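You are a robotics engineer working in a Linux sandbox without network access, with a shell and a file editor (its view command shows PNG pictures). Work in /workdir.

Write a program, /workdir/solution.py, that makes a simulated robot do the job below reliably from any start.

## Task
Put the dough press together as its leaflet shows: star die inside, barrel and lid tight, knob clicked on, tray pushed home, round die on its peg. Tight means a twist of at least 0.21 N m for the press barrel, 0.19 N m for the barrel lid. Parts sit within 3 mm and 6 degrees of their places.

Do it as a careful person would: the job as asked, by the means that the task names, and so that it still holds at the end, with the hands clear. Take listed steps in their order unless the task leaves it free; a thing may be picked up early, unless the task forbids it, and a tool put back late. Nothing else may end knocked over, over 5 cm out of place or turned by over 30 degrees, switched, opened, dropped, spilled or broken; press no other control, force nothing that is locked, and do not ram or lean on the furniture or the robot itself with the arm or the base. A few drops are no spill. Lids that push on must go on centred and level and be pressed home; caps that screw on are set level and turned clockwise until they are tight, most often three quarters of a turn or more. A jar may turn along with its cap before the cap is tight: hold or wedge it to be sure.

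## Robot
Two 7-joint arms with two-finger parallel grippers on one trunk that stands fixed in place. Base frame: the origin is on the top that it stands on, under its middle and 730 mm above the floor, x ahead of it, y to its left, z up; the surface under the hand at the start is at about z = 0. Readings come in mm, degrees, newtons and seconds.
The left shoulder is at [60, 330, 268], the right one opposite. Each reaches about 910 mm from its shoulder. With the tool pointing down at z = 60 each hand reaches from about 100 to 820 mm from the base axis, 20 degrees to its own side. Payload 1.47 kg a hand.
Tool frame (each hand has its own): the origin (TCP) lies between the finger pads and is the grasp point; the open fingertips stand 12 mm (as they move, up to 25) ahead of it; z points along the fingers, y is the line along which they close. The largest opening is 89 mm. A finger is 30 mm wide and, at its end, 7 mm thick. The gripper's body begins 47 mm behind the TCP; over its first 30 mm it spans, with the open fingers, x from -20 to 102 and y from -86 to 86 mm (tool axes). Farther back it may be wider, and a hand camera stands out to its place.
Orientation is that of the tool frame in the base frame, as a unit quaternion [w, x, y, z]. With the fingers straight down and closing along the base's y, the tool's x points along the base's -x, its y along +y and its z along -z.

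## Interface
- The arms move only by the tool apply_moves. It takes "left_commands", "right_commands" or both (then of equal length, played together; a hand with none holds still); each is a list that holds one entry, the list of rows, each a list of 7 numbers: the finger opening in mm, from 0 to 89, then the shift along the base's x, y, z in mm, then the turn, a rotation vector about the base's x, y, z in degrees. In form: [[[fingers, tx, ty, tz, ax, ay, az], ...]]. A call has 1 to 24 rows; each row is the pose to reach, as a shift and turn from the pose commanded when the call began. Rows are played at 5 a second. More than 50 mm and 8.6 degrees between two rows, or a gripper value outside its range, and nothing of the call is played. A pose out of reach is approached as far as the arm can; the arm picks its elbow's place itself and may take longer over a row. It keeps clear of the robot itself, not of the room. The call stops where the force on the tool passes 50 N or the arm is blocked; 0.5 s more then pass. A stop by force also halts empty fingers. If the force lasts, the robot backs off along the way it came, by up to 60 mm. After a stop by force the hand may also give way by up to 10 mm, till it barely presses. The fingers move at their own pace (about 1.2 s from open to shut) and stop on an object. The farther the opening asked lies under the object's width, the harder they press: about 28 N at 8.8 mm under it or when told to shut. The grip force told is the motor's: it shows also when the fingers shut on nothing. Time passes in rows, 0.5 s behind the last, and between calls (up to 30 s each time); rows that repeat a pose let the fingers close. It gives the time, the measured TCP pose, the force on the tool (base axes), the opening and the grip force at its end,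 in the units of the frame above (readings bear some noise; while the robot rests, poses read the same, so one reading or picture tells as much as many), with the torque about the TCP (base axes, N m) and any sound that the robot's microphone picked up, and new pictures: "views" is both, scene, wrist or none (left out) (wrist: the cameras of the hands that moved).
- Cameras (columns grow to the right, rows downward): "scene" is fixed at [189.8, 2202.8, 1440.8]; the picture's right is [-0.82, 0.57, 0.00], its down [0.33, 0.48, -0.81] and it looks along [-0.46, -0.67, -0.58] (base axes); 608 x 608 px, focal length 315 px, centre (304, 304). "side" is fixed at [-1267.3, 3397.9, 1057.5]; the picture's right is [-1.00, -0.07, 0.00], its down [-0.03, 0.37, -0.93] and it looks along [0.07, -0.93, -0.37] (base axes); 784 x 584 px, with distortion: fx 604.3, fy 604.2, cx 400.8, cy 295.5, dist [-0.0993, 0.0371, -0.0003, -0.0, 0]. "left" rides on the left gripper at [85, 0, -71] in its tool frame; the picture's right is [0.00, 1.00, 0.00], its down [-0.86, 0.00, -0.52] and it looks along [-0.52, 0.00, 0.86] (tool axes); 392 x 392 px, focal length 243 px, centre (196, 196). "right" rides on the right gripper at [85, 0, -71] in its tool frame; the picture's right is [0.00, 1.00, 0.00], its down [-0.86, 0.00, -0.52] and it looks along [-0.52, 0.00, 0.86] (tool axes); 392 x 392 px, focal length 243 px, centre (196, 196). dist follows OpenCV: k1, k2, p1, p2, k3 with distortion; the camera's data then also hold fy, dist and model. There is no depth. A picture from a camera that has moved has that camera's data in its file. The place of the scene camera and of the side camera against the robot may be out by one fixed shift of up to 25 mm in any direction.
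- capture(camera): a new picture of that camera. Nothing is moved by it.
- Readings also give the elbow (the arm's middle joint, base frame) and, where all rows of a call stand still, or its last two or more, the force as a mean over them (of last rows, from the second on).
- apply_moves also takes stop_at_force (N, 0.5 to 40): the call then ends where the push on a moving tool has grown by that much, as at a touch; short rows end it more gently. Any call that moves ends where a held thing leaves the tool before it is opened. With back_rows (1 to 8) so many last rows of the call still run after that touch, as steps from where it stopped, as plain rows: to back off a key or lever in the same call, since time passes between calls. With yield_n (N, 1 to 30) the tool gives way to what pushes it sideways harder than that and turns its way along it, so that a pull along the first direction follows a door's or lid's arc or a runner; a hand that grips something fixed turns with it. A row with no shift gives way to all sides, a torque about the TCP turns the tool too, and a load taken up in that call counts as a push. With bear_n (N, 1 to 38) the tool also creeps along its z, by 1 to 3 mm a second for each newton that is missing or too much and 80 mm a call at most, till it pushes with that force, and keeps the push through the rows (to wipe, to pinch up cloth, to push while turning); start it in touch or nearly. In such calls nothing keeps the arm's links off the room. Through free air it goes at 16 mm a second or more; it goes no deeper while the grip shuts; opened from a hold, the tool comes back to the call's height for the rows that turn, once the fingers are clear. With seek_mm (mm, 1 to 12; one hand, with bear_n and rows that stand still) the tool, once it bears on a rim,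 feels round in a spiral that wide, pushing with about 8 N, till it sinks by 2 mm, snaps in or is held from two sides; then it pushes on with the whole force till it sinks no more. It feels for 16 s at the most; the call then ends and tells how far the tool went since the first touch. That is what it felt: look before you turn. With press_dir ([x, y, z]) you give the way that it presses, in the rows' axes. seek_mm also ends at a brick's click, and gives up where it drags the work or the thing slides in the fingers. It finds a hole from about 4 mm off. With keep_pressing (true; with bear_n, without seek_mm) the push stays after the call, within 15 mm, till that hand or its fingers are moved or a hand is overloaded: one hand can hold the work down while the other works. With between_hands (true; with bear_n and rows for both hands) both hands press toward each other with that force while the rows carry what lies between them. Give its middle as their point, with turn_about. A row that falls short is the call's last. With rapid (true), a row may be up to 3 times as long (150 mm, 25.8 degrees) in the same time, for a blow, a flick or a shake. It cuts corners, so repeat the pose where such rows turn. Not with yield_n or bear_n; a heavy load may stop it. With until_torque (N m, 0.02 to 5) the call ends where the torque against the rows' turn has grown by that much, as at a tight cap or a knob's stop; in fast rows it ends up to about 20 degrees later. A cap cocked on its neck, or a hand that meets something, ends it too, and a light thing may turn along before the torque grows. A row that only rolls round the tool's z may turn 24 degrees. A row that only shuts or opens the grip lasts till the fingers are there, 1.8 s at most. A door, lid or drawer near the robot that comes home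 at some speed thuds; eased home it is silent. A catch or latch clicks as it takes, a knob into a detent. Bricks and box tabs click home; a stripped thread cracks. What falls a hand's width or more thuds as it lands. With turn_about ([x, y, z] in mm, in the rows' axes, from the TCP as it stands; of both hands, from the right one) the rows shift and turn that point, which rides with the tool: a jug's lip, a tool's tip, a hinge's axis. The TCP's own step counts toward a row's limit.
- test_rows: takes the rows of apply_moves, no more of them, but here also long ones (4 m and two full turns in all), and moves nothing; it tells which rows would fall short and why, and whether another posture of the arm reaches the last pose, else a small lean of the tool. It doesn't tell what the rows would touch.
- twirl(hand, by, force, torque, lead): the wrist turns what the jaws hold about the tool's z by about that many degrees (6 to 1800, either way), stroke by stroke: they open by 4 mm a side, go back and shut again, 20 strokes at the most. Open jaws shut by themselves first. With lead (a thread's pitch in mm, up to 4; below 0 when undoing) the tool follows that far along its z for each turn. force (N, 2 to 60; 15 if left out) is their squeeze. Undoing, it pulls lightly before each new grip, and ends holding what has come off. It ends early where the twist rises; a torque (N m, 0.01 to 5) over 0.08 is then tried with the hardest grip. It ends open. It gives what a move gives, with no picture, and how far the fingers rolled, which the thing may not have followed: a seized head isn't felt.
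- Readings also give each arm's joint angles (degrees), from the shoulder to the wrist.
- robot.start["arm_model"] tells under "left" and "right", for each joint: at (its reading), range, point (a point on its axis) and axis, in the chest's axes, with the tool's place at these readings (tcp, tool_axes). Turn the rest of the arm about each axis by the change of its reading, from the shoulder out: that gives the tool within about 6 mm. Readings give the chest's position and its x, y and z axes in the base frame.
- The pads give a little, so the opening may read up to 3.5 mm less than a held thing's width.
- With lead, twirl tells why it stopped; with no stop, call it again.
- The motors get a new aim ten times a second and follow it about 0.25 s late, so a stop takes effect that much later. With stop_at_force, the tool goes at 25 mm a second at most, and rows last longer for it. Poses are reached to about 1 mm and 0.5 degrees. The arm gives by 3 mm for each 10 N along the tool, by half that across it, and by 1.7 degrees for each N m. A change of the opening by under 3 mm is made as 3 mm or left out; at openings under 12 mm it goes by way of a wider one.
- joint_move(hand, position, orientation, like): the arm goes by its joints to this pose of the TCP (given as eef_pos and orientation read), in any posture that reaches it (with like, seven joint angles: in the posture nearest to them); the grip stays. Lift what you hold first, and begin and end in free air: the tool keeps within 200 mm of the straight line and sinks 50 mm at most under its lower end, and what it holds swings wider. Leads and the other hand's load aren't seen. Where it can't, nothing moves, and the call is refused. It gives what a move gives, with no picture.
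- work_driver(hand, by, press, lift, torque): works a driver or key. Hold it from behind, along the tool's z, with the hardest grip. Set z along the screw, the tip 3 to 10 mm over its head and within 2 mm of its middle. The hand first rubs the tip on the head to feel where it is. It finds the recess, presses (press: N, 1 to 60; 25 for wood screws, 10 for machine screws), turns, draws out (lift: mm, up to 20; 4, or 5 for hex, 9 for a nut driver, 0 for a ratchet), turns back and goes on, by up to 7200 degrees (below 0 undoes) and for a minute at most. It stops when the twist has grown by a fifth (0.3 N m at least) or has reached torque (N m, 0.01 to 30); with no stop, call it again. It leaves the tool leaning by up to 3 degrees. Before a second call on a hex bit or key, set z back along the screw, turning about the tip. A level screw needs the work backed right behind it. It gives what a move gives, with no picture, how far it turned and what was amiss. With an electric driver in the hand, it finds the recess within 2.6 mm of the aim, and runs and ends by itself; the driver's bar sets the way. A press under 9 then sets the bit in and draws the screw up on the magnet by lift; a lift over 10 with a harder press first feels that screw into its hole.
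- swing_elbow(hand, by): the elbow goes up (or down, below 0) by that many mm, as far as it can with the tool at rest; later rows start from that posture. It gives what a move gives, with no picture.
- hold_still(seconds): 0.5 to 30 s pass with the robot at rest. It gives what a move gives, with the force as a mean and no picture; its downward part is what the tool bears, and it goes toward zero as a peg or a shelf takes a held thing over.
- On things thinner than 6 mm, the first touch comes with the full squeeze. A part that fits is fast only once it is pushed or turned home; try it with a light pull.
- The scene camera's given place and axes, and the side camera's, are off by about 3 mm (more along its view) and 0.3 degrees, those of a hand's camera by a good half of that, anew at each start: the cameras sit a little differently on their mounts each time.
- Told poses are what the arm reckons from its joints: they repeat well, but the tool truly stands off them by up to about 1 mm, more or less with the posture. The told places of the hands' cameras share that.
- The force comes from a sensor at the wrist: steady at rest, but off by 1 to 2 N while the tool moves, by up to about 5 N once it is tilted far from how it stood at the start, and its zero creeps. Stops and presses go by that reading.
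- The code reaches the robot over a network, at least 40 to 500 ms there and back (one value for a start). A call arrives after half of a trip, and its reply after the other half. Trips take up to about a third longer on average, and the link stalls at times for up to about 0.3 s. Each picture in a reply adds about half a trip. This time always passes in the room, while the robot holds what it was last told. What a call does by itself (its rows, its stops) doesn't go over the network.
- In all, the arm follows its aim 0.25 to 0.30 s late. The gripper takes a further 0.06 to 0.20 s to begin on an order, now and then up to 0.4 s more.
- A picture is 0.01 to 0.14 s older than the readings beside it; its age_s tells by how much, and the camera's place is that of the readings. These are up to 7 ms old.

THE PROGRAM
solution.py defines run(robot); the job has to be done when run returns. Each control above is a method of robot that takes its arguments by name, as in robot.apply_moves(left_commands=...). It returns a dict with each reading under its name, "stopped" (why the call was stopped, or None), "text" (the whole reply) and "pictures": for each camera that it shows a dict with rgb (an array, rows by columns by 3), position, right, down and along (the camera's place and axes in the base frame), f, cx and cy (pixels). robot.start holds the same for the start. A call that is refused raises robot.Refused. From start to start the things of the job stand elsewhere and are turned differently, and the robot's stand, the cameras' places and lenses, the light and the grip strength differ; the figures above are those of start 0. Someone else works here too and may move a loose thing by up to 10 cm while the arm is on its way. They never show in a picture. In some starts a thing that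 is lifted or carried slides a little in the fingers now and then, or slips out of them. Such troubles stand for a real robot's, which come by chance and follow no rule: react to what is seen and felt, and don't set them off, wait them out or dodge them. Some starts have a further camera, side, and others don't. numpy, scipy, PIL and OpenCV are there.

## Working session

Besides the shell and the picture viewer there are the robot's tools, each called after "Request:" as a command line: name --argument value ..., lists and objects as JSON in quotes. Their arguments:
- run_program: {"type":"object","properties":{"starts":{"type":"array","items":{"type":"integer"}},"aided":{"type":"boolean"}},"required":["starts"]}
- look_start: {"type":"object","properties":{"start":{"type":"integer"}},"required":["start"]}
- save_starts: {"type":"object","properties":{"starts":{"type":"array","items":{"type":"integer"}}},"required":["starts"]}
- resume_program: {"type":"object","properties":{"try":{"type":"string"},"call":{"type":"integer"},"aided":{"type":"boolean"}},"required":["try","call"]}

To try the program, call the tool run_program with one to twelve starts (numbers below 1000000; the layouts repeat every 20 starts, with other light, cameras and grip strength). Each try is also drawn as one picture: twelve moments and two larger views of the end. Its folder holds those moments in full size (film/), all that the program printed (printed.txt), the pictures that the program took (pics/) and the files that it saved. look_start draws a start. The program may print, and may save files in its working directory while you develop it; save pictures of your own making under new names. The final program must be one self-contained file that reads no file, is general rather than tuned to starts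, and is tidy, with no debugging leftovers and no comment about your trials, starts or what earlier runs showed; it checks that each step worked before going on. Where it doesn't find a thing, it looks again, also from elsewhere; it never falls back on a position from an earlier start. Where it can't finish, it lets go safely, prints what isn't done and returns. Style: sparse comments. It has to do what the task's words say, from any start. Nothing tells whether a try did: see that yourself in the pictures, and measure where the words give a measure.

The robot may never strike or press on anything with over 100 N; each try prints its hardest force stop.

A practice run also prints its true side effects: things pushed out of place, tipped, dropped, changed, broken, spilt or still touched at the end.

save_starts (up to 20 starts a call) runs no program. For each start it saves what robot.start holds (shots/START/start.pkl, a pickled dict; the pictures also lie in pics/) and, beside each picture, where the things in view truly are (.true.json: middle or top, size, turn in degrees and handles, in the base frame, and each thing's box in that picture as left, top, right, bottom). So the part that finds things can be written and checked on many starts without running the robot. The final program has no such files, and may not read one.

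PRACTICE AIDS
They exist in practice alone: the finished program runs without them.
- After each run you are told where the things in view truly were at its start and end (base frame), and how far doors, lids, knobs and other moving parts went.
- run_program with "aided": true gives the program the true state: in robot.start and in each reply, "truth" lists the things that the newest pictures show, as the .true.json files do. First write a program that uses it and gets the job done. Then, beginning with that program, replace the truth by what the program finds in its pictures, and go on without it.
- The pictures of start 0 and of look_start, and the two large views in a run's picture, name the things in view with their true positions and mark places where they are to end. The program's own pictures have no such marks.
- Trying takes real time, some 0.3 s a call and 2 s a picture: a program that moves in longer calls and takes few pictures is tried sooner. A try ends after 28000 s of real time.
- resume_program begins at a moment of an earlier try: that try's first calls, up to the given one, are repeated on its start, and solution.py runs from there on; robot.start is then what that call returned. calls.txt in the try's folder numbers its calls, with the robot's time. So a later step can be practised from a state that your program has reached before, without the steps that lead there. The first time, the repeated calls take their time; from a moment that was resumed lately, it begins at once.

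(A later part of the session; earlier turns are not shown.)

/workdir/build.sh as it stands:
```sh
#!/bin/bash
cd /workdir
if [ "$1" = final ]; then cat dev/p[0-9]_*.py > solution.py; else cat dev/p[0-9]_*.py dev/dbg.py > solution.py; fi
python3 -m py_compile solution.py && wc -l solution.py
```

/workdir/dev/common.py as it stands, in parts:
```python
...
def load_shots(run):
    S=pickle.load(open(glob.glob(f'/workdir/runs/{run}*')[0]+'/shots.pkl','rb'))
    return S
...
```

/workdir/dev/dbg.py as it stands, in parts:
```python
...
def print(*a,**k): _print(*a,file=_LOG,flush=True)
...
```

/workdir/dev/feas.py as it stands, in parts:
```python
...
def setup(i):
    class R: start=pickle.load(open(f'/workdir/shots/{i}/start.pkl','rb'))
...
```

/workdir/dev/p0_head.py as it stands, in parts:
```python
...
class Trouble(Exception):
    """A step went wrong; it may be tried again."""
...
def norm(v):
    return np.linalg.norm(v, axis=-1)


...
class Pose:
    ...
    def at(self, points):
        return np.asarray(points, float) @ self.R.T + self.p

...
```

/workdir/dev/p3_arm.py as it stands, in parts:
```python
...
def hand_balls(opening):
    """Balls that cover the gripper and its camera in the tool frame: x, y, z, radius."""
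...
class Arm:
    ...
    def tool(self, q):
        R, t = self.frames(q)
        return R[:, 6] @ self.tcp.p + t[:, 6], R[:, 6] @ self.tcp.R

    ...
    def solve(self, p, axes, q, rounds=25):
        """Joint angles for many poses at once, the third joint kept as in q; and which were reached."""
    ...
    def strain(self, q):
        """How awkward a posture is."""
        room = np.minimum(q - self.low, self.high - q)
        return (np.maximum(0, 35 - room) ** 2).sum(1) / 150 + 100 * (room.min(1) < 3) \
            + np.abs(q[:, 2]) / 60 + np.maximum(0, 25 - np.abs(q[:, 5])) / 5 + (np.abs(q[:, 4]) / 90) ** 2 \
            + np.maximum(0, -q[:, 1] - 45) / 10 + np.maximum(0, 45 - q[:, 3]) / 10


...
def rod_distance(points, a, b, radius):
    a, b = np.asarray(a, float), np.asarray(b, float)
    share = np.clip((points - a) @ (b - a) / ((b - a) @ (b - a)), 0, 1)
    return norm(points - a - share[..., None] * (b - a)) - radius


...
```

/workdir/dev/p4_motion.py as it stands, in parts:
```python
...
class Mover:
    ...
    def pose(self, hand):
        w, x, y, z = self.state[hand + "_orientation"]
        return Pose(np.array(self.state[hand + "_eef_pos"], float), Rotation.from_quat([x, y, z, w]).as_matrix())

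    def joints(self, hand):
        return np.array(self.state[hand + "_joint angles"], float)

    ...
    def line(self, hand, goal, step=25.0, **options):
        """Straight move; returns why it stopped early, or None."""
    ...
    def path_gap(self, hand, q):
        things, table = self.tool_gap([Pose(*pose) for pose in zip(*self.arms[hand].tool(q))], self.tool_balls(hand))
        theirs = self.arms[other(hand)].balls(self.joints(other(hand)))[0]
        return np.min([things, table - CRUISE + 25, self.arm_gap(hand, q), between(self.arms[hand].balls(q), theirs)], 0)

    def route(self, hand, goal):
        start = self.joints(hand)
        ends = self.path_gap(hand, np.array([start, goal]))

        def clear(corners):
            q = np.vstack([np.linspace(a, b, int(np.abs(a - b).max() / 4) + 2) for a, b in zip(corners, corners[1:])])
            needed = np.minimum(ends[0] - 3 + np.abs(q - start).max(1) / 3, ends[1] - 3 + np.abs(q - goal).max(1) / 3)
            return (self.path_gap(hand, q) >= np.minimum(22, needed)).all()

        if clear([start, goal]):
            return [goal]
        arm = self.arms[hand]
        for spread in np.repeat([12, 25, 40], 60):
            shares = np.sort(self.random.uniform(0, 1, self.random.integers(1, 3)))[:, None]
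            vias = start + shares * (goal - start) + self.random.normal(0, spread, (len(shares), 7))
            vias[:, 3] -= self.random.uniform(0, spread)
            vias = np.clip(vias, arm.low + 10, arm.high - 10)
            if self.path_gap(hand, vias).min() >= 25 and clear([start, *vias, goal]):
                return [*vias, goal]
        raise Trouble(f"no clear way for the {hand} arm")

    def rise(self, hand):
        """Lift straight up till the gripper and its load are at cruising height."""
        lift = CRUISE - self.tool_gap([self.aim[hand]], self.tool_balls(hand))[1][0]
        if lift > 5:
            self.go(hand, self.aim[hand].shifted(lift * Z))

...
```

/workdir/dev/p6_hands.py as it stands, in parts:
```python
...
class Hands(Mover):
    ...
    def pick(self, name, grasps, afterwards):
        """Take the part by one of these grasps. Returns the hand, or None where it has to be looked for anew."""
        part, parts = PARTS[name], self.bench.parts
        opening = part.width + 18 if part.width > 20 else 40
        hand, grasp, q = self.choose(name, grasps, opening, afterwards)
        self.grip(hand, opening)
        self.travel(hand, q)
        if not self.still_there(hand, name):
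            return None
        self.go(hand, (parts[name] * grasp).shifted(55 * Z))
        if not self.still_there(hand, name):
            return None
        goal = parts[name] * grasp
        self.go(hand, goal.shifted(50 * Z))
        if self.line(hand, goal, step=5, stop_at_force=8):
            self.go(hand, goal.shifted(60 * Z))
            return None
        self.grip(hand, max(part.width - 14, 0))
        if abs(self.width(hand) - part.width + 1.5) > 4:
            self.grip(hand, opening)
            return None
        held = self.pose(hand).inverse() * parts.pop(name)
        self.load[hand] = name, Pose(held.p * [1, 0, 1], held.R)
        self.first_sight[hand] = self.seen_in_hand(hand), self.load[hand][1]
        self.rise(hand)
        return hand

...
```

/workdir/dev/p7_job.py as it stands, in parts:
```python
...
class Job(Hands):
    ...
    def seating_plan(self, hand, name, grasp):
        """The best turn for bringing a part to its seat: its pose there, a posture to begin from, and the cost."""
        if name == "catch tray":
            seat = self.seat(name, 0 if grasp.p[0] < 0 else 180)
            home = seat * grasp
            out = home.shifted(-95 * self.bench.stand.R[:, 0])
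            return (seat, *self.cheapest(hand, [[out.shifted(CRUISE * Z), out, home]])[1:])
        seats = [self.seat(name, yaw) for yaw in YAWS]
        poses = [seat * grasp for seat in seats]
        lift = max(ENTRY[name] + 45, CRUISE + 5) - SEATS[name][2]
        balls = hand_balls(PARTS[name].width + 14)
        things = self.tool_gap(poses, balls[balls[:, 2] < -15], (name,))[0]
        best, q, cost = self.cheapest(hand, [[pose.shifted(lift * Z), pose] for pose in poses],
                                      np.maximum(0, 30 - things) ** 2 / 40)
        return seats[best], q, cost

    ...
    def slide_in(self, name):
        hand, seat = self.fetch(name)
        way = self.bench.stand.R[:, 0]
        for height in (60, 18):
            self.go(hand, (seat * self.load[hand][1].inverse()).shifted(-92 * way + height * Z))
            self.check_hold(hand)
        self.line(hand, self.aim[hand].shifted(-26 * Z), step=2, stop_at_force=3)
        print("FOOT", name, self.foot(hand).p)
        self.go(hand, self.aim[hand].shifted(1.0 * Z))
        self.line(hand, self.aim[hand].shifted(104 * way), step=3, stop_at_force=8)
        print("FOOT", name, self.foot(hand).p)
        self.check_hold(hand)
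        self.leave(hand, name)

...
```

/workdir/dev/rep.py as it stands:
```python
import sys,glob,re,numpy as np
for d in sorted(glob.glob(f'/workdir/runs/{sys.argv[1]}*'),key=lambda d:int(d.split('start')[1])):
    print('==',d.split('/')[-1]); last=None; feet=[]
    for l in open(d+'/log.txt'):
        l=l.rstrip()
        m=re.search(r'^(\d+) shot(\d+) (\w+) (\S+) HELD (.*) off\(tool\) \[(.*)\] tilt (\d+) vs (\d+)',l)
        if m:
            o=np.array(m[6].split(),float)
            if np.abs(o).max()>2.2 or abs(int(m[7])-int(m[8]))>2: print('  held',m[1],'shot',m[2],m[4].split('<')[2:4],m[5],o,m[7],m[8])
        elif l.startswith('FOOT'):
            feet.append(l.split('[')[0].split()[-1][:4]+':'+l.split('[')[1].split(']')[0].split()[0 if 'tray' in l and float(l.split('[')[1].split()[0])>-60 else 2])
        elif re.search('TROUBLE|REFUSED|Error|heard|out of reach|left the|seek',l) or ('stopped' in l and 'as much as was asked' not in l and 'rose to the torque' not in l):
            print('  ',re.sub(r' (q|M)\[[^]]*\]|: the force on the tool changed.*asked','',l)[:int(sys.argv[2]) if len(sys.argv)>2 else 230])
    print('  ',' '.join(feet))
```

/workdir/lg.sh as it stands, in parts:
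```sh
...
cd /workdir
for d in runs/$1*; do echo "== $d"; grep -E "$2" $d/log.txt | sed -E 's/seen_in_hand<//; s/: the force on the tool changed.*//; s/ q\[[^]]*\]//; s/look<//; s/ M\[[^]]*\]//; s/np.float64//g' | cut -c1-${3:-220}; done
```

```bash
cd /workdir; grep -m1 "out of reach" runs/009_start0/log.txt; grep -B12 -A3 "no clear way" runs/009_start3/log.txt | cut -c1-200; cat > /tmp/a.py <<'E'
exec(open('/workdir/dev/feas.py').read().split("if __name__")[0])
S=load_shots('009_start0'); j=setup(0)
for s in S[:30]:
    if 'pick<move<stand_up' in s['tag']:
        T=Pose(*s['pose']); print(s['call'],T.p,T.R[:,2],T.R[:,0],s['st']['right_joint angles']); last=T
T=Pose(np.array([216.6,-267.5,67.]),last.R); b=hand_balls(65); c=T.at(b[:,:3]); f=j.arms['right'].foot
g=rod_distance(c,f,f+260*Z,62)-b[:,3]; k=g.argmin(); print(g[k],b[k],c[k])
E
python3 /tmp/a.py
```

```text
77 t123.2 r line<pick<move<stand_up<fetch {'stop_at_force': 8} p[ 216.6 -267.5   67. ] tilt55.0 F[0.1 0.4 0.8] M[-0.14, 0.03, 0.01] w65.3/0.1 q[10, -65, -103, 180, -41, 62, -101] !! right hand out of reach, approached as far as the arm can: row 4 (row 4: the arm would meet the robot's body; short by 6.0 mm and 0.0 degrees)
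341 t669.5 l line<go<slide_in<attempt  p[ 213.5 -171.    48.9] tilt20.2 F[-0.2  0.1 -0.4] M[0.03, 0.0, -0.01] w55.9/28.1 q[78, 24, 1, 119, -34, 38, -74]
342 t675.1 l line<slide_in<attempt {'stop_at_force': 8} p[ 281.7 -170.7   48.8] tilt20.2 F[-0.3  0.2 -0.3] M[0.01, -0.01, -0.02] w55.9/27.9 q[71, 27, 0, 116, -34, 36, -82]
343 t678.0 l line<slide_in<attempt {'stop_at_force': 8} p[ 304.5 -171.    49. ] tilt20.2 F[-1.2  0.6 -0.3] M[0.05, -0.02, -0.02] w55.9/28.5 q[69, 28, 0, 114, -33, 35, -84] !! stopped in row 11 (left h
FOOT catch tray [-22.8  -0.6  12.8]
345 shot72 left look<seen_in_hand<check_hold<slide_in<attempt HELD catch tray off(tool) [-1.3  0.1  0.2] tilt 0 vs 0
SLIDE catch tray [ 5.4  0.4 -2.3] [0.6 6.2 0.6] first [-1.6  0.3  2. ] [-0.4 -0.5 -0.5]
346 t681.3 l grip<let_go<leave<slide_in<attempt  p[ 305.1 -170.2   49. ] tilt20.2 F[-0.3  0.   0. ] M[0.02, -0.03, -0.01] w69.9/0.1 q[69, 28, 0, 114, -33, 35, -84]
347 t682.8 l line<go<leave<slide_in<attempt  p[ 283.7 -170.1  105.5] tilt20.2 F[ 0.  -0.1 -0.2] M[0.05, 0.01, -0.01] w69.9/0.1 q[69, 20, 2, 115, -30, 42, -87]
349 shot73 left look<leave<slide_in<attempt
SEEN catch tray {'name': 'catch tray', 'centre': [349.0, -170.0, 25.0], 'size': [56.0, 115.0, 26.0], 'yaw': 90.0, 'tilt': 0, 'foot_top_z': [12.0, 38.0]}
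350 t687.8 r grip<pick<fetch<lower<drop_in  p[ 232.7 -266.9  480.6] tilt0.2 F[ 0.  -0.7 -0.8] M[0.11, -0.01, -0.01] w61.3/0.0 q[20, -45, 0, 110, 0, 115, -33]
351 t689.4 l line<go<rise<park<travel  p[ 283.1 -170.   171.7] tilt20.2 F[-0.2  0.1 -0.1] M[0.02, -0.02, -0.01] w69.9/0.1 q[68, 14, 5, 112, -26, 51, -91]
TROUBLE no clear way for the left arm
352 t694.6 r grip<pick<fetch<lower<drop_in  p[ 232.7 -266.9  480.6] tilt0.2 F[-0.1 -0.8 -0.9] M[0.14, -0.03, -0.01] w61.3/0.0 q[20, -45, 0, 110, 0, 115, -33]
353 t698.7 l follow<park<travel<pick<fetch  p[229.4  49.8 249.3] tilt27.8 F[ 0.1 -0.6  0.2] M[0.07, -0.03, 0.0] w69.9/0.0 q[59, -4, 0, 117, 0, 95, -75] like-err0
354 t700.5 l follow<park<travel<pick<fetch  p[ 75.9 182.1 408.7] tilt63.8 F[ 0.5 -0.6  0.7] M[-0.02, -0.13, -0.03] w69.9/0.1 q[49, -23, -3, 122, 26, 140, -59] like-err0
72 [ 217.6 -269.9  177.8] [ 0.12  0.81 -0.58] [0.09 0.57 0.82] [-25.6, -57.9, -26.4, 177.2, 25.2, 86.6, -124.3]
75 [ 215.9 -267.9   86.8] [ 0.12  0.81 -0.57] [0.09 0.57 0.82] [4.8, -70.0, -95.9, 180.9, -36.9, 67.5, -99.1]
85 [ 216.1 -267.3  177.4] [ 0.12  0.81 -0.57] [0.08 0.57 0.82] [-25.5, -58.4, -26.6, 177.6, 25.1, 86.8, -124.1]
88 [ 217.2 -267.8   86.8] [ 0.12  0.81 -0.57] [0.08 0.57 0.82] [5.5, -70.4, -96.4, 180.7, -37.4, 67.4, -98.6]
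99 [ 217.  -268.3  177.8] [ 0.12  0.81 -0.57] [0.09 0.57 0.82] [-25.4, -58.2, -26.5, 177.4, 25.2, 86.7, -123.8]
102 [ 221.3 -268.9   86.5] [ 0.13  0.81 -0.57] [0.09 0.57 0.82] [6.1, -70.2, -96.8, 180.6, -37.5, 66.0, -98.1]
112 [ 221.8 -268.5  177.8] [ 0.14  0.81 -0.57] [0.09 0.56 0.82] [-25.4, -58.2, -26.5, 177.7, 26.1, 85.7, -123.6]
115 [ 221.  -267.8   87. ] [ 0.12  0.81 -0.57] [0.09 0.56 0.82] [7.2, -67.7, -94.9, 180.6, -34.3, 64.4, -100.4]
126 [ 221.  -268.1  177.7] [ 0.12  0.81 -0.58] [0.09 0.57 0.82] [-24.5, -57.8, -26.6, 177.4, 25.9, 85.6, -123.9]
129 [ 220.8 -268.2   86.5] [ 0.13  0.81 -0.57] [0.09 0.57 0.82] [6.8, -67.0, -94.0, 180.9, -33.6, 63.9, -101.0]
139 [ 221.8 -267.4  177.7] [ 0.12  0.81 -0.58] [0.08 0.57 0.82] [-24.1, -57.7, -26.2, 177.3, 26.1, 85.3, -123.8]
142 [ 221.5 -268.5   86.2] [ 0.13  0.81 -0.57] [0.09 0.57 0.82] [7.1, -67.1, -94.4, 180.8, -33.9, 63.9, -100.4]
152 [ 222.  -267.7  177.4] [ 0.12  0.81 -0.58] [0.09 0.57 0.82] [-24.0, -57.5, -26.4, 177.3, 26.1, 85.2, -123.7]
155 [ 221.9 -267.6   86.6] [ 0.13  0.81 -0.57] [0.09 0.57 0.82] [7.4, -66.7, -94.1, 180.9, -33.4, 63.4, -100.9]
10.07912032306173 [  0.   -70.5  -60.49  11.  ] [ 139.32 -305.74  101.57]
```

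```bash
cd /workdir; rm -rf dev_bak1/data6.pkl; python3 - <<'E'
import re
def sub(f,a,b,n=1):
    s=open('dev/'+f).read(); assert s.count(a)>=1,(f,a); open('dev/'+f,'w').write(s.replace(a,b) if n==0 else s.replace(a,b,n))
sub('p3_arm.py',"100 * (room.min(1) < 3)","100 * (room.min(1) < 7)")
s=open('dev/p4_motion.py').read()
a=s.index("    def route(self"); b=s.index("    def rise(self")
s=s[:a]+'''    def detours(self, hand, start, goal):
        """Ways through joint space, the plainest first: straight, over the top, then at random."""
        yield []
        arm, ends = self.arms[hand], np.array([start, goal])
        p, R = arm.tool(ends)
        for lift in (50, 100, 180):
            raised, reached = arm.solve(p + lift * Z, R, ends)
            if reached.all() and np.abs(raised - ends).max() < 60:
                yield from ([raised[1]], [raised[0]], list(raised))
        for spread in np.repeat([8, 15, 25, 40], 120):
            shares = np.sort(self.random.uniform(0, 1, self.random.integers(1, 3)))[:, None]
            vias = start + shares * (goal - start) + self.random.normal(0, spread, (len(shares), 7))
            vias[:, 3] -= self.random.uniform(0, spread)
            vias = np.clip(vias, arm.low + 10, arm.high - 10)
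            if self.path_gap(hand, vias).min() >= 22:
                yield list(vias)

    def route(self, hand, goal):
        start = self.joints(hand)
        ends = self.path_gap(hand, np.array([start, goal]))
        for vias in self.detours(hand, start, goal):
            corners = [start, *vias, goal]
            q = np.vstack([np.linspace(a, b, int(np.abs(a - b).max() / 4) + 2) for a, b in zip(corners, corners[1:])])
            needed = np.minimum(ends[0] - 3 + np.abs(q - start).max(1) / 3, ends[1] - 3 + np.abs(q - goal).max(1) / 3)
            if (self.path_gap(hand, q) >= np.minimum(22, needed)).all():
                return corners[1:]
        raise Trouble(f"no clear way for the {hand} arm")

'''+s[b:]
open('dev/p4_motion.py','w').write(s)
sub('p6_hands.py',"if self.line(hand, goal, step=5, stop_at_force=8):","if self.line(hand, goal, step=5, stop_at_force=8) or norm(self.pose(hand).p - goal.p) > 3:")
sub('p7_job.py',"-92 * way","-110 * way"); sub('p7_job.py',"104 * way","122 * way"); sub('p7_job.py',"-95 * self","-110 * self")
E
./build.sh; python3 dev/feas.py 0 1 2 3 4 5 6 7 8 9 & python3 dev/feas.py 10 11 12 13 14 15 16 17 18 19; wait
```

```text
1243 solution.py
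0 die:l1+0 barr:MOVE r5+1 then3 plun:l16+0 lid:l0+4 knob:r2+1 tray:r4+5 die:l1+12 5s
10 die:r2+0 barr:MOVE l6+1 then2 plun:r0+0 lid:r1+4 knob:l4+0 tray:l1+6 die:l0+11 6s
1 die:r1+0 barr:l8+2 plun:r6+0 lid:r1+4 knob:l0+0 tray:l1+2 die:r2+7 3s
11 die:r0+0 barr:MOVE r3+1 then4 plun:r2+0 lid:r0+4 knob:r0+0 tray:l1+1 die:r1+9 6s
2 die:r0+0 barr:l1+1 plun:l0+0 lid:r1+4 knob:l2+0 tray:r3+1 die:r1+7 4s
missing star die
missing palm knob
missing round die
12 barr:MOVE r4+2 then5 plun:r0+0 lid:l3+4 tray:MOVE l11+1 then3 4s
13 die:r0+0 barr:r2+3 plun:l0+0 lid:MOVE l3+1 then2 knob:l1+0 tray:r24+3 die:r8+7 5s
3 die:r1+1 barr:r1+4 plun:l0+0 lid:l2+4 knob:MOVE r1+1 then2 tray:MOVE l2+1 then2 die:r3+9 8s
missing palm knob
4 die:r0+0 barr:r1+1 plun:l0+0 lid:l0+4 tray:l6+6 die:l6+7 2s
missing round die
14 die:l4+0 barr:r1+2 plun:l0+0 lid:l2+4 knob:MOVE r2+1 then2 tray:l5+2 4s
5 die:r0+0 barr:r2+3 plun:r0+0 lid:l0+4 knob:l0+0 tray:l1+2 die:l1+9 5s
15 die:l2+0 barr:r4+1 plun:r0+0 lid:l1+4 knob:r0+0 tray:MOVE r10+1 then1 die:r4+7 6s
6 die:r1+0 barr:r5+5 plun:l0+0 lid:l2+4 knob:l1+0 tray:l3+4 die:l0+9 4s
7 die:l1+0 barr:r1+6 plun:r0+0 lid:r0+4 knob:l2+0 tray:r2+1 die:l0+9 4s
16 die:r1+0 barr:MOVE r1+1 then2 plun:l0+0 lid:r0+4 knob:l5+0 tray:MOVE l29+1 then1 die:l1+11 6s
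missing palm knob
missing round die
8 die:r0+0 barr:r1+2 plun:MOVE l3+1 then2 lid:l2+4 tray:l1+2 4s
17 die:l6+0 barr:r21+5 plun:l0+0 lid:r2+4 knob:l1+0 tray:MOVE r3+1 then3 die:l0+9 5s
missing palm knob
missing round die
9 die:l0+0 barr:r11+4 plun:l0+0 lid:l2+4 tray:l5+7 2s
missing star die
missing round die
18 barr:r1+1 plun:l0+0 lid:MOVE l3+1 then2 knob:r0+0 tray:l7+2 3s
missing round die
19 die:r0+0 barr:r1+2 plun:l0+0 lid:l0+4 knob:r3+0 tray:r7+1 2s
```

Request:
run_program --starts '[9,10,11,12,13,14,15,16,17,18,19]' --aided true

```text
start 9: the program ran to its end; ended at 637 s after 364 calls; force stops 0; side effects: none; picture: runs/010_start9/film.png
truly, at the start (base frame, mm): star die middle [399.0, 177.0, 6.0], turned 110.0 degrees; plunger middle [468.0, 300.0, 63.0], turned -57.0 degrees; catch tray middle [192.0, 194.0, 13.0], turned -37.0 degrees; press barrel middle [348.0, -325.0, 27.0], turned -69.0 degrees; barrel lid middle [135.0, -26.0, 10.0], turned -168.0 degrees; dough press leaflet middle [568.0, -8.0, 133.0], turned -92.0 degrees
truly, at the end (base frame, mm): plunger middle [320.0, 29.0, 159.0], turned -103.0 degrees; catch tray middle [310.0, 30.0, 33.0], turned -90.0 degrees; round die middle [290.0, -74.0, 18.0], turned 22.0 degrees; press barrel middle [320.0, 30.0, 127.0], turned -165.0 degrees; barrel lid middle [320.0, 30.0, 176.0], turned -127.0 degrees; palm knob middle [320.0, 29.0, 224.0], turned -46.0 degrees; dough press leaflet middle [568.0, -8.0, 133.0], turned -92.0 degrees

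start 10: the program ran to its end; ended at 109 s after 67 calls; force stops 0; side effects: none; picture: runs/010_start10/film.png
truly, at the start (base frame, mm): star die middle [179.0, 21.0, 6.0], turned -51.0 degrees; plunger middle [335.0, 175.0, 63.0], turned 44.0 degrees; catch tray middle [366.0, 357.0, 13.0], turned -146.0 degrees; round die middle [335.0, -256.0, 6.0], turned 37.0 degrees; press barrel middle [406.0, -67.0, 27.0], turned 95.0 degrees; barrel lid middle [166.0, 111.0, 10.0], turned -142.0 degrees; palm knob middle [271.0, -331.0, 15.0], turned 86.0 degrees; dough press leaflet middle [561.0, -57.0, 133.0], turned -90.0 degrees; caddy handle middle [410.0, 480.0, 67.0], turned -90.0 degrees; dye pot middle [310.0, 470.0, 29.0], turned -90.0 degrees
truly, at the end (base frame, mm): star die middle [320.0, -21.0, 90.0], turned -65.0 degrees; plunger middle [335.0, 175.0, 63.0], turned 44.0 degrees; catch tray middle [366.0, 357.0, 13.0], turned -146.0 degrees; round die middle [335.0, -256.0, 6.0], turned 37.0 degrees; press barrel middle [406.0, -67.0, 27.0], turned 95.0 degrees; barrel lid middle [166.0, 111.0, 10.0], turned -142.0 degrees; palm knob middle [271.0, -331.0, 15.0], turned 86.0 degrees; dough press leaflet middle [561.0, -57.0, 133.0], turned -90.0 degrees
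EXC Awkward('no way to take the press barrel')

start 11: the program ran to its end; ended at 809 s after 510 calls; force stops 0; side effects: none; picture: runs/010_start11/film.png
truly, at the start (base frame, mm): star die middle [480.0, 141.0, 6.0], turned -114.0 degrees; plunger middle [454.0, -42.0, 63.0], turned -50.0 degrees; catch tray middle [385.0, 282.0, 13.0], turned -121.0 degrees; round die middle [236.0, 44.0, 6.0], turned 149.0 degrees; press barrel middle [243.0, -308.0, 27.0], turned -135.0 degrees; barrel lid middle [372.0, 170.0, 10.0], turned 115.0 degrees; palm knob middle [457.0, -258.0, 15.0], turned 112.0 degrees; dough press leaflet middle [624.0, -90.0, 133.0], turned -90.0 degrees; caddy handle middle [460.0, 430.0, 67.0], turned -90.0 degrees
truly, at the end (base frame, mm): plunger middle [369.0, -70.0, 159.0], turned -30.0 degrees; catch tray middle [237.0, -69.0, 20.0], turned 90.0 degrees; round die middle [236.0, 44.0, 6.0], turned 149.0 degrees; press barrel middle [370.0, -70.0, 127.0], turned 166.0 degrees; barrel lid middle [370.0, -70.0, 176.0], turned 68.0 degrees; palm knob middle [369.0, -70.0, 224.0], turned 112.0 degrees; dough press leaflet middle [624.0, -90.0, 133.0], turned -90.0 degrees
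EXC Trouble('the catch tray could not be taken')

start 12: the program ran to its end; ended at 1364 s after 919 calls; force stops 0; side effects: none; picture: runs/010_start12/film.png
truly, at the start (base frame, mm): plunger middle [332.0, 283.0, 63.0], turned 14.0 degrees; catch tray middle [183.0, 392.0, 13.0], turned -2.0 degrees; press barrel middle [206.0, -333.0, 27.0], turned -50.0 degrees; barrel lid middle [359.0, 114.0, 10.0], turned -62.0 degrees; dough press leaflet middle [524.0, 10.0, 133.0], turned -90.0 degrees; caddy handle middle [360.0, 530.0, 67.0], turned -90.0 degrees; dye pot middle [260.0, 520.0, 29.0], turned -90.0 degrees; pot lid middle [160.0, 520.0, 11.0], turned -90.0 degrees; dye pot middle [260.0, 620.0, 29.0], turned -90.0 degrees
truly, at the end (base frame, mm): plunger middle [270.0, 30.0, 159.0], turned 44.0 degrees; catch tray middle [400.0, 361.0, 13.0], turned 178.0 degrees; round die middle [225.0, -187.0, 6.0], turned -165.0 degrees; press barrel middle [270.0, 30.0, 127.0], turned 90.0 degrees; barrel lid middle [270.0, 30.0, 176.0], turned -32.0 degrees; caddy handle middle [360.0, 530.0, 67.0], turned -90.0 degrees; dye pot middle [260.0, 520.0, 29.0], turned -90.0 degrees; dough press leaflet middle [524.0, 10.0, 133.0], turned -90.0 degrees; pot lid middle [160.0, 520.0, 11.0], turned -90.0 degrees; dye pot middle [260.0, 620.0, 29.0], turned -90.0 degrees; pot lid middle [160.0, 620.0, 11.0], turned -90.0 degrees
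EXC Trouble('the catch tray could not be taken')

start 13: the program ran to its end; ended at 726 s after 318 calls; force stops 0; side effects: none; picture: runs/010_start13/film.png
truly, at the start (base frame, mm): star die middle [353.0, 249.0, 6.0], turned 170.0 degrees; plunger middle [428.0, -3.0, 63.0], turned 12.0 degrees; catch tray middle [115.0, 109.0, 13.0], turned 69.0 degrees; round die middle [421.0, 133.0, 6.0], turned -34.0 degrees; press barrel middle [361.0, -287.0, 27.0], turned 80.0 degrees; barrel lid middle [175.0, 231.0, 10.0], turned -35.0 degrees; palm knob middle [374.0, -103.0, 15.0], turned 178.0 degrees; dough press leaflet middle [574.0, 60.0, 133.0], turned -90.0 degrees
truly, at the end (base frame, mm): star die middle [321.0, 80.0, 90.0], turned 125.0 degrees; plunger middle [320.0, 80.0, 159.0], turned -4.0 degrees; catch tray middle [298.0, 81.0, 25.0], turned 90.0 degrees; round die middle [421.0, 133.0, 6.0], turned -34.0 degrees; press barrel middle [320.0, 80.0, 127.0], turned 165.0 degrees; barrel lid middle [320.0, 80.0, 176.0], turned -49.0 degrees; palm knob middle [320.0, 80.0, 224.0], turned 163.0 degrees; dough press leaflet middle [574.0, 60.0, 133.0], turned -90.0 degrees
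EXC Trouble('no clear way for the right arm')

start 14: the program ran to its end; ended at 639 s after 349 calls; force stops 0; side effects: none; picture: runs/010_start14/film.png
truly, at the start (base frame, mm): star die middle [244.0, -221.0, 6.0], turned 48.0 degrees; plunger middle [393.0, 121.0, 63.0], turned 127.0 degrees; catch tray middle [188.0, 257.0, 13.0], turned 165.0 degrees; press barrel middle [377.0, -359.0, 27.0], turned 128.0 degrees; barrel lid middle [452.0, 24.0, 10.0], turned 90.0 degrees; palm knob middle [205.0, -417.0, 15.0], turned 81.0 degrees; dough press leaflet middle [626.0, -94.0, 133.0], turned -90.0 degrees
truly, at the end (base frame, mm): plunger middle [370.0, -70.0, 159.0], turned 83.0 degrees; catch tray middle [348.0, -71.0, 25.0], turned 90.0 degrees; round die middle [340.0, -174.0, 18.0], turned -145.0 degrees; press barrel middle [370.0, -70.0, 127.0], turned -60.0 degrees; barrel lid middle [370.0, -70.0, 176.0], turned 89.0 degrees; palm knob middle [370.0, -70.0, 224.0], turned 129.0 degrees; dough press leaflet middle [626.0, -94.0, 133.0], turned -90.0 degrees

start 15: the program ran to its end; ended at 688 s after 342 calls; force stops 0; side effects: none; picture: runs/010_start15/film.png
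truly, at the start (base frame, mm): star die middle [386.0, 375.0, 6.0], turned 175.0 degrees; plunger middle [114.0, 73.0, 63.0], turned -64.0 degrees; catch tray middle [213.0, 254.0, 13.0], turned -135.0 degrees; round die middle [146.0, -45.0, 6.0], turned 47.0 degrees; press barrel middle [355.0, -209.0, 27.0], turned 16.0 degrees; barrel lid middle [389.0, 214.0, 10.0], turned 136.0 degrees; palm knob middle [405.0, -110.0, 15.0], turned -47.0 degrees; dough press leaflet middle [571.0, 117.0, 133.0], turned -88.0 degrees; caddy handle middle [410.0, 580.0, 67.0], turned -90.0 degrees
truly, at the end (base frame, mm): star die middle [320.0, 81.0, 90.0], turned 145.0 degrees; plunger middle [319.0, 80.0, 159.0], turned -65.0 degrees; catch tray middle [298.0, 79.0, 25.0], turned 90.0 degrees; round die middle [290.0, -24.0, 18.0], turned -58.0 degrees; press barrel middle [320.0, 80.0, 127.0], turned -114.0 degrees; barrel lid middle [320.0, 80.0, 176.0], turned 103.0 degrees; palm knob middle [319.0, 80.0, 224.0], turned -47.0 degrees; dough press leaflet middle [571.0, 117.0, 133.0], turned -88.0 degrees

start 16: the program ran to its end; ended at 323 s after 197 calls; force stops 0; side effects: none; picture: runs/010_start16/film.png
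truly, at the start (base frame, mm): star die middle [359.0, 107.0, 6.0], turned -49.0 degrees; plunger middle [189.0, -27.0, 63.0], turned -113.0 degrees; catch tray middle [96.0, 174.0, 13.0], turned -38.0 degrees; round die middle [323.0, -231.0, 6.0], turned 5.0 degrees; press barrel middle [256.0, -419.0, 27.0], turned -70.0 degrees; barrel lid middle [359.0, 217.0, 10.0], turned -73.0 degrees; palm knob middle [91.0, -118.0, 15.0], turned -162.0 degrees; dough press leaflet middle [574.0, -40.0, 133.0], turned -90.0 degrees
truly, at the end (base frame, mm): star die middle [320.0, -21.0, 90.0], turned -34.0 degrees; plunger middle [182.0, 81.0, 11.0], turned 176.0 degrees; catch tray middle [96.0, 174.0, 13.0], turned -38.0 degrees; round die middle [323.0, -231.0, 6.0], turned 5.0 degrees; press barrel middle [320.0, -20.0, 127.0], turned -120.0 degrees; barrel lid middle [359.0, 217.0, 10.0], turned -73.0 degrees; palm knob middle [91.0, -118.0, 15.0], turned -162.0 degrees; dough press leaflet middle [574.0, -40.0, 133.0], turned -90.0 degrees
EXC Trouble('the plunger was not found')

start 17: the program ran to its end; ended at 287 s after 172 calls; force stops 0; side effects: none; picture: runs/010_start17/film.png
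truly, at the start (base frame, mm): star die middle [256.0, -25.0, 6.0], turned -105.0 degrees; plunger middle [404.0, 164.0, 63.0], turned 13.0 degrees; catch tray middle [204.0, 202.0, 13.0], turned 51.0 degrees; round die middle [193.0, -113.0, 6.0], turned -29.0 degrees; press barrel middle [134.0, -1.0, 27.0], turned -146.0 degrees; barrel lid middle [319.0, 183.0, 10.0], turned -18.0 degrees; palm knob middle [301.0, -180.0, 15.0], turned 6.0 degrees; dough press leaflet middle [624.0, 10.0, 133.0], turned -90.0 degrees
truly, at the end (base frame, mm): star die middle [371.0, 29.0, 90.0], turned -137.0 degrees; plunger middle [404.0, 164.0, 63.0], turned 13.0 degrees; catch tray middle [204.0, 202.0, 13.0], turned 51.0 degrees; round die middle [193.0, -113.0, 6.0], turned -29.0 degrees; press barrel middle [69.0, -223.0, 27.0], turned -118.0 degrees; barrel lid middle [319.0, 183.0, 10.0], turned -18.0 degrees; palm knob middle [301.0, -180.0, 15.0], turned 6.0 degrees
EXC Awkward('no way to take the press barrel')

start 18: the program ran to its end; ended at 669 s after 333 calls; force stops 0; side effects: none; picture: runs/010_start18/film.png
truly, at the start (base frame, mm): plunger middle [540.0, 352.0, 63.0], turned 108.0 degrees; catch tray middle [332.0, 216.0, 13.0], turned 15.0 degrees; press barrel middle [233.0, -243.0, 27.0], turned 99.0 degrees; barrel lid middle [186.0, 256.0, 10.0], turned 165.0 degrees; palm knob middle [442.0, -300.0, 15.0], turned 51.0 degrees; dough press leaflet middle [596.0, 35.0, 133.0], turned -90.0 degrees
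truly, at the end (base frame, mm): plunger middle [370.0, 31.0, 159.0], turned 107.0 degrees; catch tray middle [348.0, 30.0, 25.0], turned 90.0 degrees; round die middle [160.0, 79.0, 6.0], turned 99.0 degrees; press barrel middle [370.0, 30.0, 127.0], turned -15.0 degrees; barrel lid middle [370.0, 30.0, 176.0], turned 121.0 degrees; palm knob middle [370.0, 31.0, 224.0], turned 142.0 degrees; caddy handle middle [460.0, 530.0, 67.0], turned -90.0 degrees; dye pot middle [360.0, 520.0, 29.0], turned -90.0 degrees; dough press leaflet middle [596.0, 35.0, 133.0], turned -90.0 degrees; pot lid middle [260.0, 520.0, 11.0], turned -90.0 degrees; dye pot middle [360.0, 620.0, 29.0], turned -90.0 degrees; pot lid middle [260.0, 620.0, 11.0], turned -90.0 degrees
EXC Trouble('no clear way for the left arm')

start 19: the program ran to its end; ended at 679 s after 368 calls; force stops 0; side effects: none; picture: runs/010_start19/film.png
truly, at the start (base frame, mm): star die middle [231.0, 28.0, 6.0], turned -93.0 degrees; plunger middle [475.0, -40.0, 63.0], turned 179.0 degrees; catch tray middle [298.0, 234.0, 13.0], turned 29.0 degrees; press barrel middle [425.0, -199.0, 27.0], turned 40.0 degrees; barrel lid middle [482.0, 299.0, 10.0], turned 162.0 degrees; palm knob middle [365.0, -338.0, 15.0], turned 42.0 degrees; dough press leaflet middle [608.0, 29.0, 133.0], turned -91.0 degrees
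truly, at the end (base frame, mm): plunger middle [370.0, 29.0, 159.0], turned -167.0 degrees; catch tray middle [348.0, 29.0, 25.0], turned 90.0 degrees; round die middle [340.0, -74.0, 18.0], turned 106.0 degrees; press barrel middle [370.0, 30.0, 127.0], turned 29.0 degrees; barrel lid middle [370.0, 30.0, 176.0], turned 112.0 degrees; palm knob middle [370.0, 29.0, 224.0], turned 87.0 degrees; dough press leaflet middle [608.0, 29.0, 133.0], turned -91.0 degrees
```

```bash
cd /workdir; python3 dev/rep.py 010 150 | grep -v "^  held" | sed -E 's/<attempt//; s/\| stopped in row.*//' | cut -c1-190 | awk '!(/TROUBLE/ && $0==last){print} {last=$0}' | head -90
```

```text
== 010_start9
   258 t480.5 r line<click_on {'stop_at_force': 33} p[320.3  30.4 262.7] tilt0.6 F[-0.1 -0.1  2.2] w0.0/21.3 !! heard: snap 
   292 t524.1 l line<slide_in {'stop_at_force': 3} p[145.3  29.5  65.3] tilt19.9 F[ 0.   0.4 -0.6] w56.0/27.9 !! left hand out of reach, approach
   TROUBLE no clear way for the right arm
   die:84.9 barr:80.5 barr:74.7 plun:96.1 lid:172.2 lid:166.7 knob:210.5 befo:0.8 afte:0. tray:29.1 tray:-10.7 die:11.9
== 010_start10
   TROUBLE no way to take the press barrel
   die:84.2
== 010_start11
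   140 t217.1 r lower<screw_on {'bear_n': 8, 'seek_mm': 4} p[369.8 -70.1 169.6] tilt0.8 F[3.2 0.8 8.4] w45.2/27.8 !! the right tool went since th
   145 t238.0 r lower<screw_on {'bear_n': 8, 'seek_mm': 4} p[371.8 -71.7 168.5] tilt1.3 F[-5.6  5.9  7.4] w45.2/27.6 !! the right tool went since
   150 t258.9 r lower<screw_on {'bear_n': 8, 'seek_mm': 4} p[373.1 -66.7 168.2] tilt1.2 F[-11.2   0.1   7.5] w45.2/27.7 !! the right tool went si
   TROUBLE the press barrel did not go down into its place
   291 t557.4 r line<click_on {'stop_at_force': 33} p[372.2 -68.7 263.2] tilt1.0 F[-1.3 -0.1  3. ] w0.0/21.7 !! heard: snap 
   337 t617.9 l line<go<slide_in  p[193.7 -70.7  66.6] tilt19.9 F[-0.4 -0.4 -0.8] w42.0/0.0 !! stopped in row 3 (left hand): the held thing left 
   TROUBLE the left hand was stopped: stopped in row 3 (left hand): the held thing left the tool; the commanded pose is now the measured one
   TROUBLE the catch tray could not be taken
   die:84.1 barr:84.5 barr:84. barr:83.1 barr:80.7 barr:75.2 plun:96.3 lid:169. lid:163.1 knob:210.4 befo:1.4 afte:-0.1
== 010_start12
   275 t494.8 r line<click_on {'stop_at_force': 33} p[270.3  32.5 262.7] tilt1.3 F[ 0.1 -0.1  2.6] w0.0/22.8 !! heard: snap 
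   TROUBLE the catch tray could not be taken
   576 t900.4 l line<go<rise<pick<move  p[397.8 326.5 115.9] tilt22.2 F[-0.5  0.2  0. ] w42.0/0.1 !! stopped in row 5 (left hand): the held thing left th
   TROUBLE the left hand was stopped: stopped in row 5 (left hand): the held thing left the tool; the commanded pose is now the measured one
   TROUBLE the catch tray could not be taken
   die:83.8 barr:80.5 barr:74.3 plun:96.2 lid:172.3 lid:166.4 knob:210.6 befo:0.8 afte:-0.2
== 010_start13
   246 t576.9 l line<click_on {'stop_at_force': 33} p[321.5  79.  263.1] tilt1.3 F[-0.3  1.2  2.6] w0.0/21.4 !! heard: snap 
   TROUBLE no clear way for the right arm
   die:84. barr:80.5 barr:76.3 plun:96. lid:172.5 lid:167.1 knob:210.5 befo:0.7 afte:-0.2 tray:12.1 tray:-23.7
== 010_start14
   66 t108.2 l lower<drop_in {'bear_n': 8, 'seek_mm': 4} p[370.2 -68.5 113. ] tilt1.2 F[0.8 0.4 0.2] w42.0/28.5 !! the left tool went since the f
   249 t486.9 r line<click_on {'stop_at_force': 33} p[370.  -70.6 262.1] tilt0.5 F[-0.1 -0.4  2.3] w0.0/18.1 !! heard: snap 
   die:86.6 die:84.4 barr:80.9 barr:74.8 plun:96.1 lid:171.8 lid:166.4 knob:210.7 befo:0.3 afte:-0.6 tray:12. tray:-23.9 die:11.9
== 010_start15
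   67 t125.4 l lower<drop_in {'bear_n': 8, 'seek_mm': 4} p[318.9  80.1 112.3] tilt0.5 F[-3.4 -4.   8.4] w43.1/27.6 !! the left tool went since th
   242 t523.5 r line<click_on {'stop_at_force': 33} p[320.7  80.7 262.5] tilt0.8 F[ 0.3 -0.1  3.1] w0.0/22.6 !! heard: snap 
   die:85.3 die:84. barr:80.8 barr:74.7 plun:95.9 lid:172. lid:166.1 knob:210.3 befo:0.4 afte:-0.6 tray:11.6 tray:-20.5 die:11.7
== 010_start16
   140 t247.8 r line<go<rise<pick<fetch  p[189.  -29.1 242.2] tilt0.0 F[0.4 0.1 0.4] w0.0/22.7 !! stopped in row 6 (right hand): the held thing left the 
   TROUBLE the right hand was stopped: stopped in row 6 (right hand): the held thing left the tool; the commanded pose is now the measured one
   TROUBLE the plunger was not found
   die:83.7 barr:80.6 barr:75.1
== 010_start17
   164 t272.3 r line<go<rise<pick<move  p[119.9  16.5 187.5] tilt22.0 F[-0.2  0.3 -0.1] w41.3/1.4 !! heard: thud
   165 t274.3 r follow<travel<set_down<move<clear_out  p[119.8  16.4 187. ] tilt22.0 F[-0.2  0.7 -0.2] w33.2/0.1 like-err39 !! stopped (right hand): the 
   TROUBLE the right arm was stopped: stopped (right hand): the held thing left the tool; the commanded pose is now the measured one
   TROUBLE no way to take the press barrel
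   die:84.9
== 010_start18
   248 t518.3 r line<click_on {'stop_at_force': 33} p[370.1  29.9 262.8] tilt0.7 F[-0.6 -0.9  1.9] w0.0/22.4 !! heard: snap 
   TROUBLE no clear way for the left arm
   die:83.9 barr:80.4 barr:75.3 plun:96. lid:171.6 lid:166.5 knob:210.4 befo:0.8 afte:-0.4 tray:20.6 tray:-23.9
== 010_start19
   270 t522.9 r line<click_on {'stop_at_force': 33} p[370.9  30.4 262.8] tilt0.6 F[-0.1 -0.4  2.3] w0.0/21.8 !! heard: snap 
   die:83.8 barr:80.8 barr:74.7 plun:96.1 lid:172.1 lid:166.9 knob:210.6 befo:0.8 afte:-0.2 tray:11.8 tray:-23. die:12.1
```

```bash
cd /workdir; for s in 9 11 12; do echo == $s; grep -E "slide_in" runs/010_start$s/log.txt | sed -E 's/<attempt//; s/seen_in_hand<//; s/: the force on the tool changed.*//; s/ M\[[^]]*\]//; s/look<//' | grep -v follow | head -34 | cut -c1-210; done
```

```text
== 9
264 t488.6 l grip<pick<fetch<slide_in  p[210.8 435.1 480.5] tilt0.1 F[ 0.2  0.  -0.4] w74.0/0.0 q[-35, -45, 0, 110, 0, 115, -99]
271 shot55 left still_there<pick<fetch<slide_in
272 t500.1 l grip<pick<fetch<slide_in  p[171.4 145.1 174.9] tilt19.9 F[ 0.2  0.2 -0.4] w74.0/0.0 q[74, -41, 1, 160, -16, 74, -47]
275 shot56 left still_there<pick<fetch<slide_in
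276 t504.2 l line<go<pick<fetch<slide_in  p[164.9 160.1  91.5] tilt20.0 F[-0.2  0.1 -0.4] w74.0/0.0 q[72, -34, 2, 171, -18, 56, -42]
278 shot57 left still_there<pick<fetch<slide_in
279 t506.8 l line<go<pick<fetch<slide_in  p[165.1 158.2  86.3] tilt19.8 F[-0.1  0.1 -0.4] w74.0/0.2 q[72, -32, 2, 171, -18, 55, -41]
280 t509.8 l line<pick<fetch<slide_in {'stop_at_force': 8} p[164.9 158.7  36.2] tilt19.8 F[ 0.   0.2 -0.2] w74.0/0.1 q[68, -19, 4, 173, -23, 40, -35]
281 t511.5 l grip<pick<fetch<slide_in  p[164.9 158.7  36.3] tilt19.8 F[-0.1  0.3  0.4] w56.0/28.0 q[68, -19, 4, 173, -23, 40, -35]
283 shot58 left pick<fetch<slide_in HELD catch tray off(tool) [-1.5 -0.6  0.5] tilt 0 vs 0
286 t518.6 l line<go<slide_in  p[145.   30.  107.8] tilt19.9 F[-0.1  0.1 -0.5] w56.0/27.5 q[83, -20, 2, 160, -30, 42, -73]
288 shot59 left check_hold<slide_in HELD catch tray off(tool) [-1.  -0.2  0.2] tilt 0 vs 0
289 t521.4 l line<go<slide_in  p[145.6  29.9  66.4] tilt19.9 F[ 0.   0.3 -0.6] w56.0/28.1 q[79, -11, 3, 161, -37, 33, -66]
291 shot60 left check_hold<slide_in HELD catch tray off(tool) [-1.2 -0.1  0.8] tilt 0 vs 0
292 t524.1 l line<slide_in {'stop_at_force': 3} p[145.3  29.5  65.3] tilt19.9 F[ 0.   0.4 -0.6] w56.0/27.9 q[79, -11, 3, 161, -37, 33, -66] !! left hand out of reach, approached as far as the arm can: row 3 (ro
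293 t525.2 l line<go<slide_in  p[145.4  29.5  66.1] tilt19.9 F[ 0.1  0.2 -0.7] w56.0/27.9 q[79, -11, 3, 161, -37, 33, -66]
294 t530.7 l line<slide_in {'stop_at_force': 8} p[213.7  29.3  66. ] tilt19.9 F[-0.3  0.3 -0.8] w56.0/28.0 q[72, -8, -3, 159, -42, 29, -73]
295 t535.2 l line<slide_in {'stop_at_force': 8} p[266.3  29.7  66.2] tilt19.9 F[-1.6 -0.3 -1.2] w56.0/27.8 q[67, -5, -8, 156, -45, 26, -80]
297 shot61 left check_hold<slide_in HELD catch tray off(tool) [-1.6  0.   0.5] tilt 0 vs 0
298 t538.3 l grip<let_go<leave<slide_in  p[266.6  29.7  65.7] tilt19.8 F[-1.3 -0.3 -2.3] w70.0/0.1 q[67, -4, -8, 155, -45, 26, -80]
299 t539.8 l line<go<leave<slide_in  p[245.6  29.4 122.7] tilt19.9 F[-0.2  0.2 -0.4] w70.0/0.0 q[71, -17, -5, 156, -34, 38, -88]
301 shot62 left leave<slide_in
== 11
297 t564.9 l grip<pick<fetch<slide_in  p[210.6 435.5 480.6] tilt0.3 F[-0.3 -0.3 -0.4] w73.9/0.0 q[-35, -45, 0, 110, 0, 115, -120]
303 shot62 left still_there<pick<fetch<slide_in
304 t574.8 l line<go<pick<fetch<slide_in  p[423.8 259.3  91. ] tilt19.9 F[-0.6 -0.5 -0.8] w73.9/0.1 q[10, 8, 4, 130, -7, 62, -12]
306 shot63 left still_there<pick<fetch<slide_in
307 t577.2 l line<go<pick<fetch<slide_in  p[424.1 259.1  86.2] tilt20.0 F[-0.3 -0.2 -0.5] w73.9/0.1 q[10, 9, 4, 130, -7, 61, -12]
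308 t580.0 l line<pick<fetch<slide_in {'stop_at_force': 8} p[424.3 258.9  36.4] tilt20.0 F[-0.3 -0.5 -0.5] w73.9/0.0 q[14, 15, 0, 132, -7, 53, -11]
309 t581.7 l grip<pick<fetch<slide_in  p[424.3 258.9  36.5] tilt19.9 F[-0.5  0.3 -0.4] w42.0/0.1 q[14, 15, 0, 132, -7, 53, -11]
310 t583.3 l grip<pick<fetch<slide_in  p[424.3 258.9  36.4] tilt19.9 F[-0.4  0.1 -0.6] w73.9/0.2 q[14, 15, 0, 132, -7, 53, -11]
311 t584.5 l grip<pick<fetch<slide_in  p[424.3 258.9  36.4] tilt19.9 F[-0.4  0.2 -0.6] w73.9/0.1 q[14, 15, 0, 132, -7, 53, -11]
315 shot64 left still_there<pick<fetch<slide_in
316 t590.0 l grip<pick<fetch<slide_in  p[424.2 259.2 174.9] tilt19.9 F[-0.2 -0.3 -0.9] w73.9/0.2 q[13, 0, 1, 124, -6, 75, -14]
321 shot65 left still_there<pick<fetch<slide_in
322 t596.8 l line<go<pick<fetch<slide_in  p[511.2 299.6  90.9] tilt20.0 F[ 0.3 -0.2 -0.8] w73.9/0.1 q[49, 29, -47, 111, 13, 67, -32]
324 shot66 left still_there<pick<fetch<slide_in
325 t599.2 l line<go<pick<fetch<slide_in  p[512.6 300.2  86.7] tilt19.9 F[-0.5 -0.1 -0.9] w73.9/0.1 q[48, 30, -46, 111, 14, 67, -33]
326 t602.1 l line<pick<fetch<slide_in {'stop_at_force': 8} p[512.  300.5  36.3] tilt19.9 F[-0.3 -0.3 -0.9] w73.9/0.1 q[46, 36, -44, 112, 18, 61, -35]
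327 t603.7 l grip<pick<fetch<slide_in  p[512.9 299.9  36.5] tilt19.9 F[-0.2 -0.5 -0.4] w56.0/28.1 q[46, 36, -43, 112, 18, 61, -35]
329 shot67 left pick<fetch<slide_in HELD catch tray off(tool) [-2.3 -0.4  0.8] tilt 0 vs 0
334 t615.0 l line<go<slide_in  p[194.7 -70.9 109. ] tilt19.9 F[ 0.3 -0.5 -0.7] w56.0/27.9 q[75, 0, 4, 140, -31, 40, -77]
336 shot68 left check_hold<slide_in HELD catch tray off(tool) [-2.1  0.   1.3] tilt 0 vs 0
337 t617.9 l line<go<slide_in  p[193.7 -70.7  66.6] tilt19.9 F[-0.4 -0.4 -0.8] w42.0/0.0 q[74, 7, 3, 140, -37, 34, -71] !! stopped in row 3 (left hand): the held thing left the tool; the commanded pose is now t
345 shot70 left look_at<search<fetch<slide_in
346 t630.2 l grip<pick<fetch<slide_in  p[288.4 -45.6 322.5] tilt29.9 F[ 0.1 -0.5 -1. ] w73.7/0.1 q[56, 2, -12, 100, 26, 93, -123]
349 shot71 left still_there<pick<fetch<slide_in
352 shot72 left look_at<search<fetch<slide_in
353 t637.8 l grip<pick<fetch<slide_in  p[331.9 -45.1 322.4] tilt29.9 F[-0.3 -0.4 -0.7] w73.7/0.0 q[42, 9, -1, 93, 25, 96, -125]
356 shot73 left still_there<pick<fetch<slide_in
359 shot74 left look_at<search<fetch<slide_in
360 t645.4 l grip<pick<fetch<slide_in  p[331.5 -44.9 322.1] tilt29.9 F[-0.3 -0.3 -1. ] w73.7/0.1 q[42, 9, -2, 93, 25, 96, -125]
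363 shot75 left still_there<pick<fetch<slide_in
366 shot76 left look_at<search<fetch<slide_in
367 t653.0 l grip<pick<fetch<slide_in  p[330.9 -45.1 322.5] tilt29.7 F[ 0.  -0.4 -1. ] w73.7/0.1 q[43, 8, -2, 93, 25, 96, -125]
370 shot77 left still_there<pick<fetch<slide_in
373 shot78 left look_at<search<fetch<slide_in
== 12
584 shot115 left look_at<search<fetch<slide_in
  File "solution.py", line 1147, in slide_in
```

```bash
cd /workdir; python3 - <<'E'
from PIL import Image
im=Image.open('runs/010_start9/film.png'); print(im.size)
import glob; print(glob.glob('runs/010_start9/film/*'), Image.open(glob.glob('runs/010_start9/film/*')[0]).size)
E
grep "out of reach" runs/010_start9/log.txt | cut -c150-400; ls v | head -50
```

```text
(1280, 1000)
['runs/010_start9/film/01_24s.png', 'runs/010_start9/film/09_427s.png', 'runs/010_start9/film/10_531s.png', 'runs/010_start9/film/03_70s.png', 'runs/010_start9/film/05_119s.png', 'runs/010_start9/film/00_0s.png', 'runs/010_start9/film/04_94s.png', 'runs/010_start9/film/11_637s.png', 'runs/010_start9/film/06_150s.png', 'runs/010_start9/film/08_299s.png', 'runs/010_start9/film/07_243s.png', 'runs/010_start9/film/02_47s.png'] (640, 400)
3, 161, -37, 33, -66] !! left hand out of reach, approached as far as the arm can: row 3 (row 3: the arm would meet the robot's body; short by 5.0 mm and 0.0 degrees)
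a.png
b.png
m0.png
m1.png
```

View /workdir/runs/010_start12/film.png

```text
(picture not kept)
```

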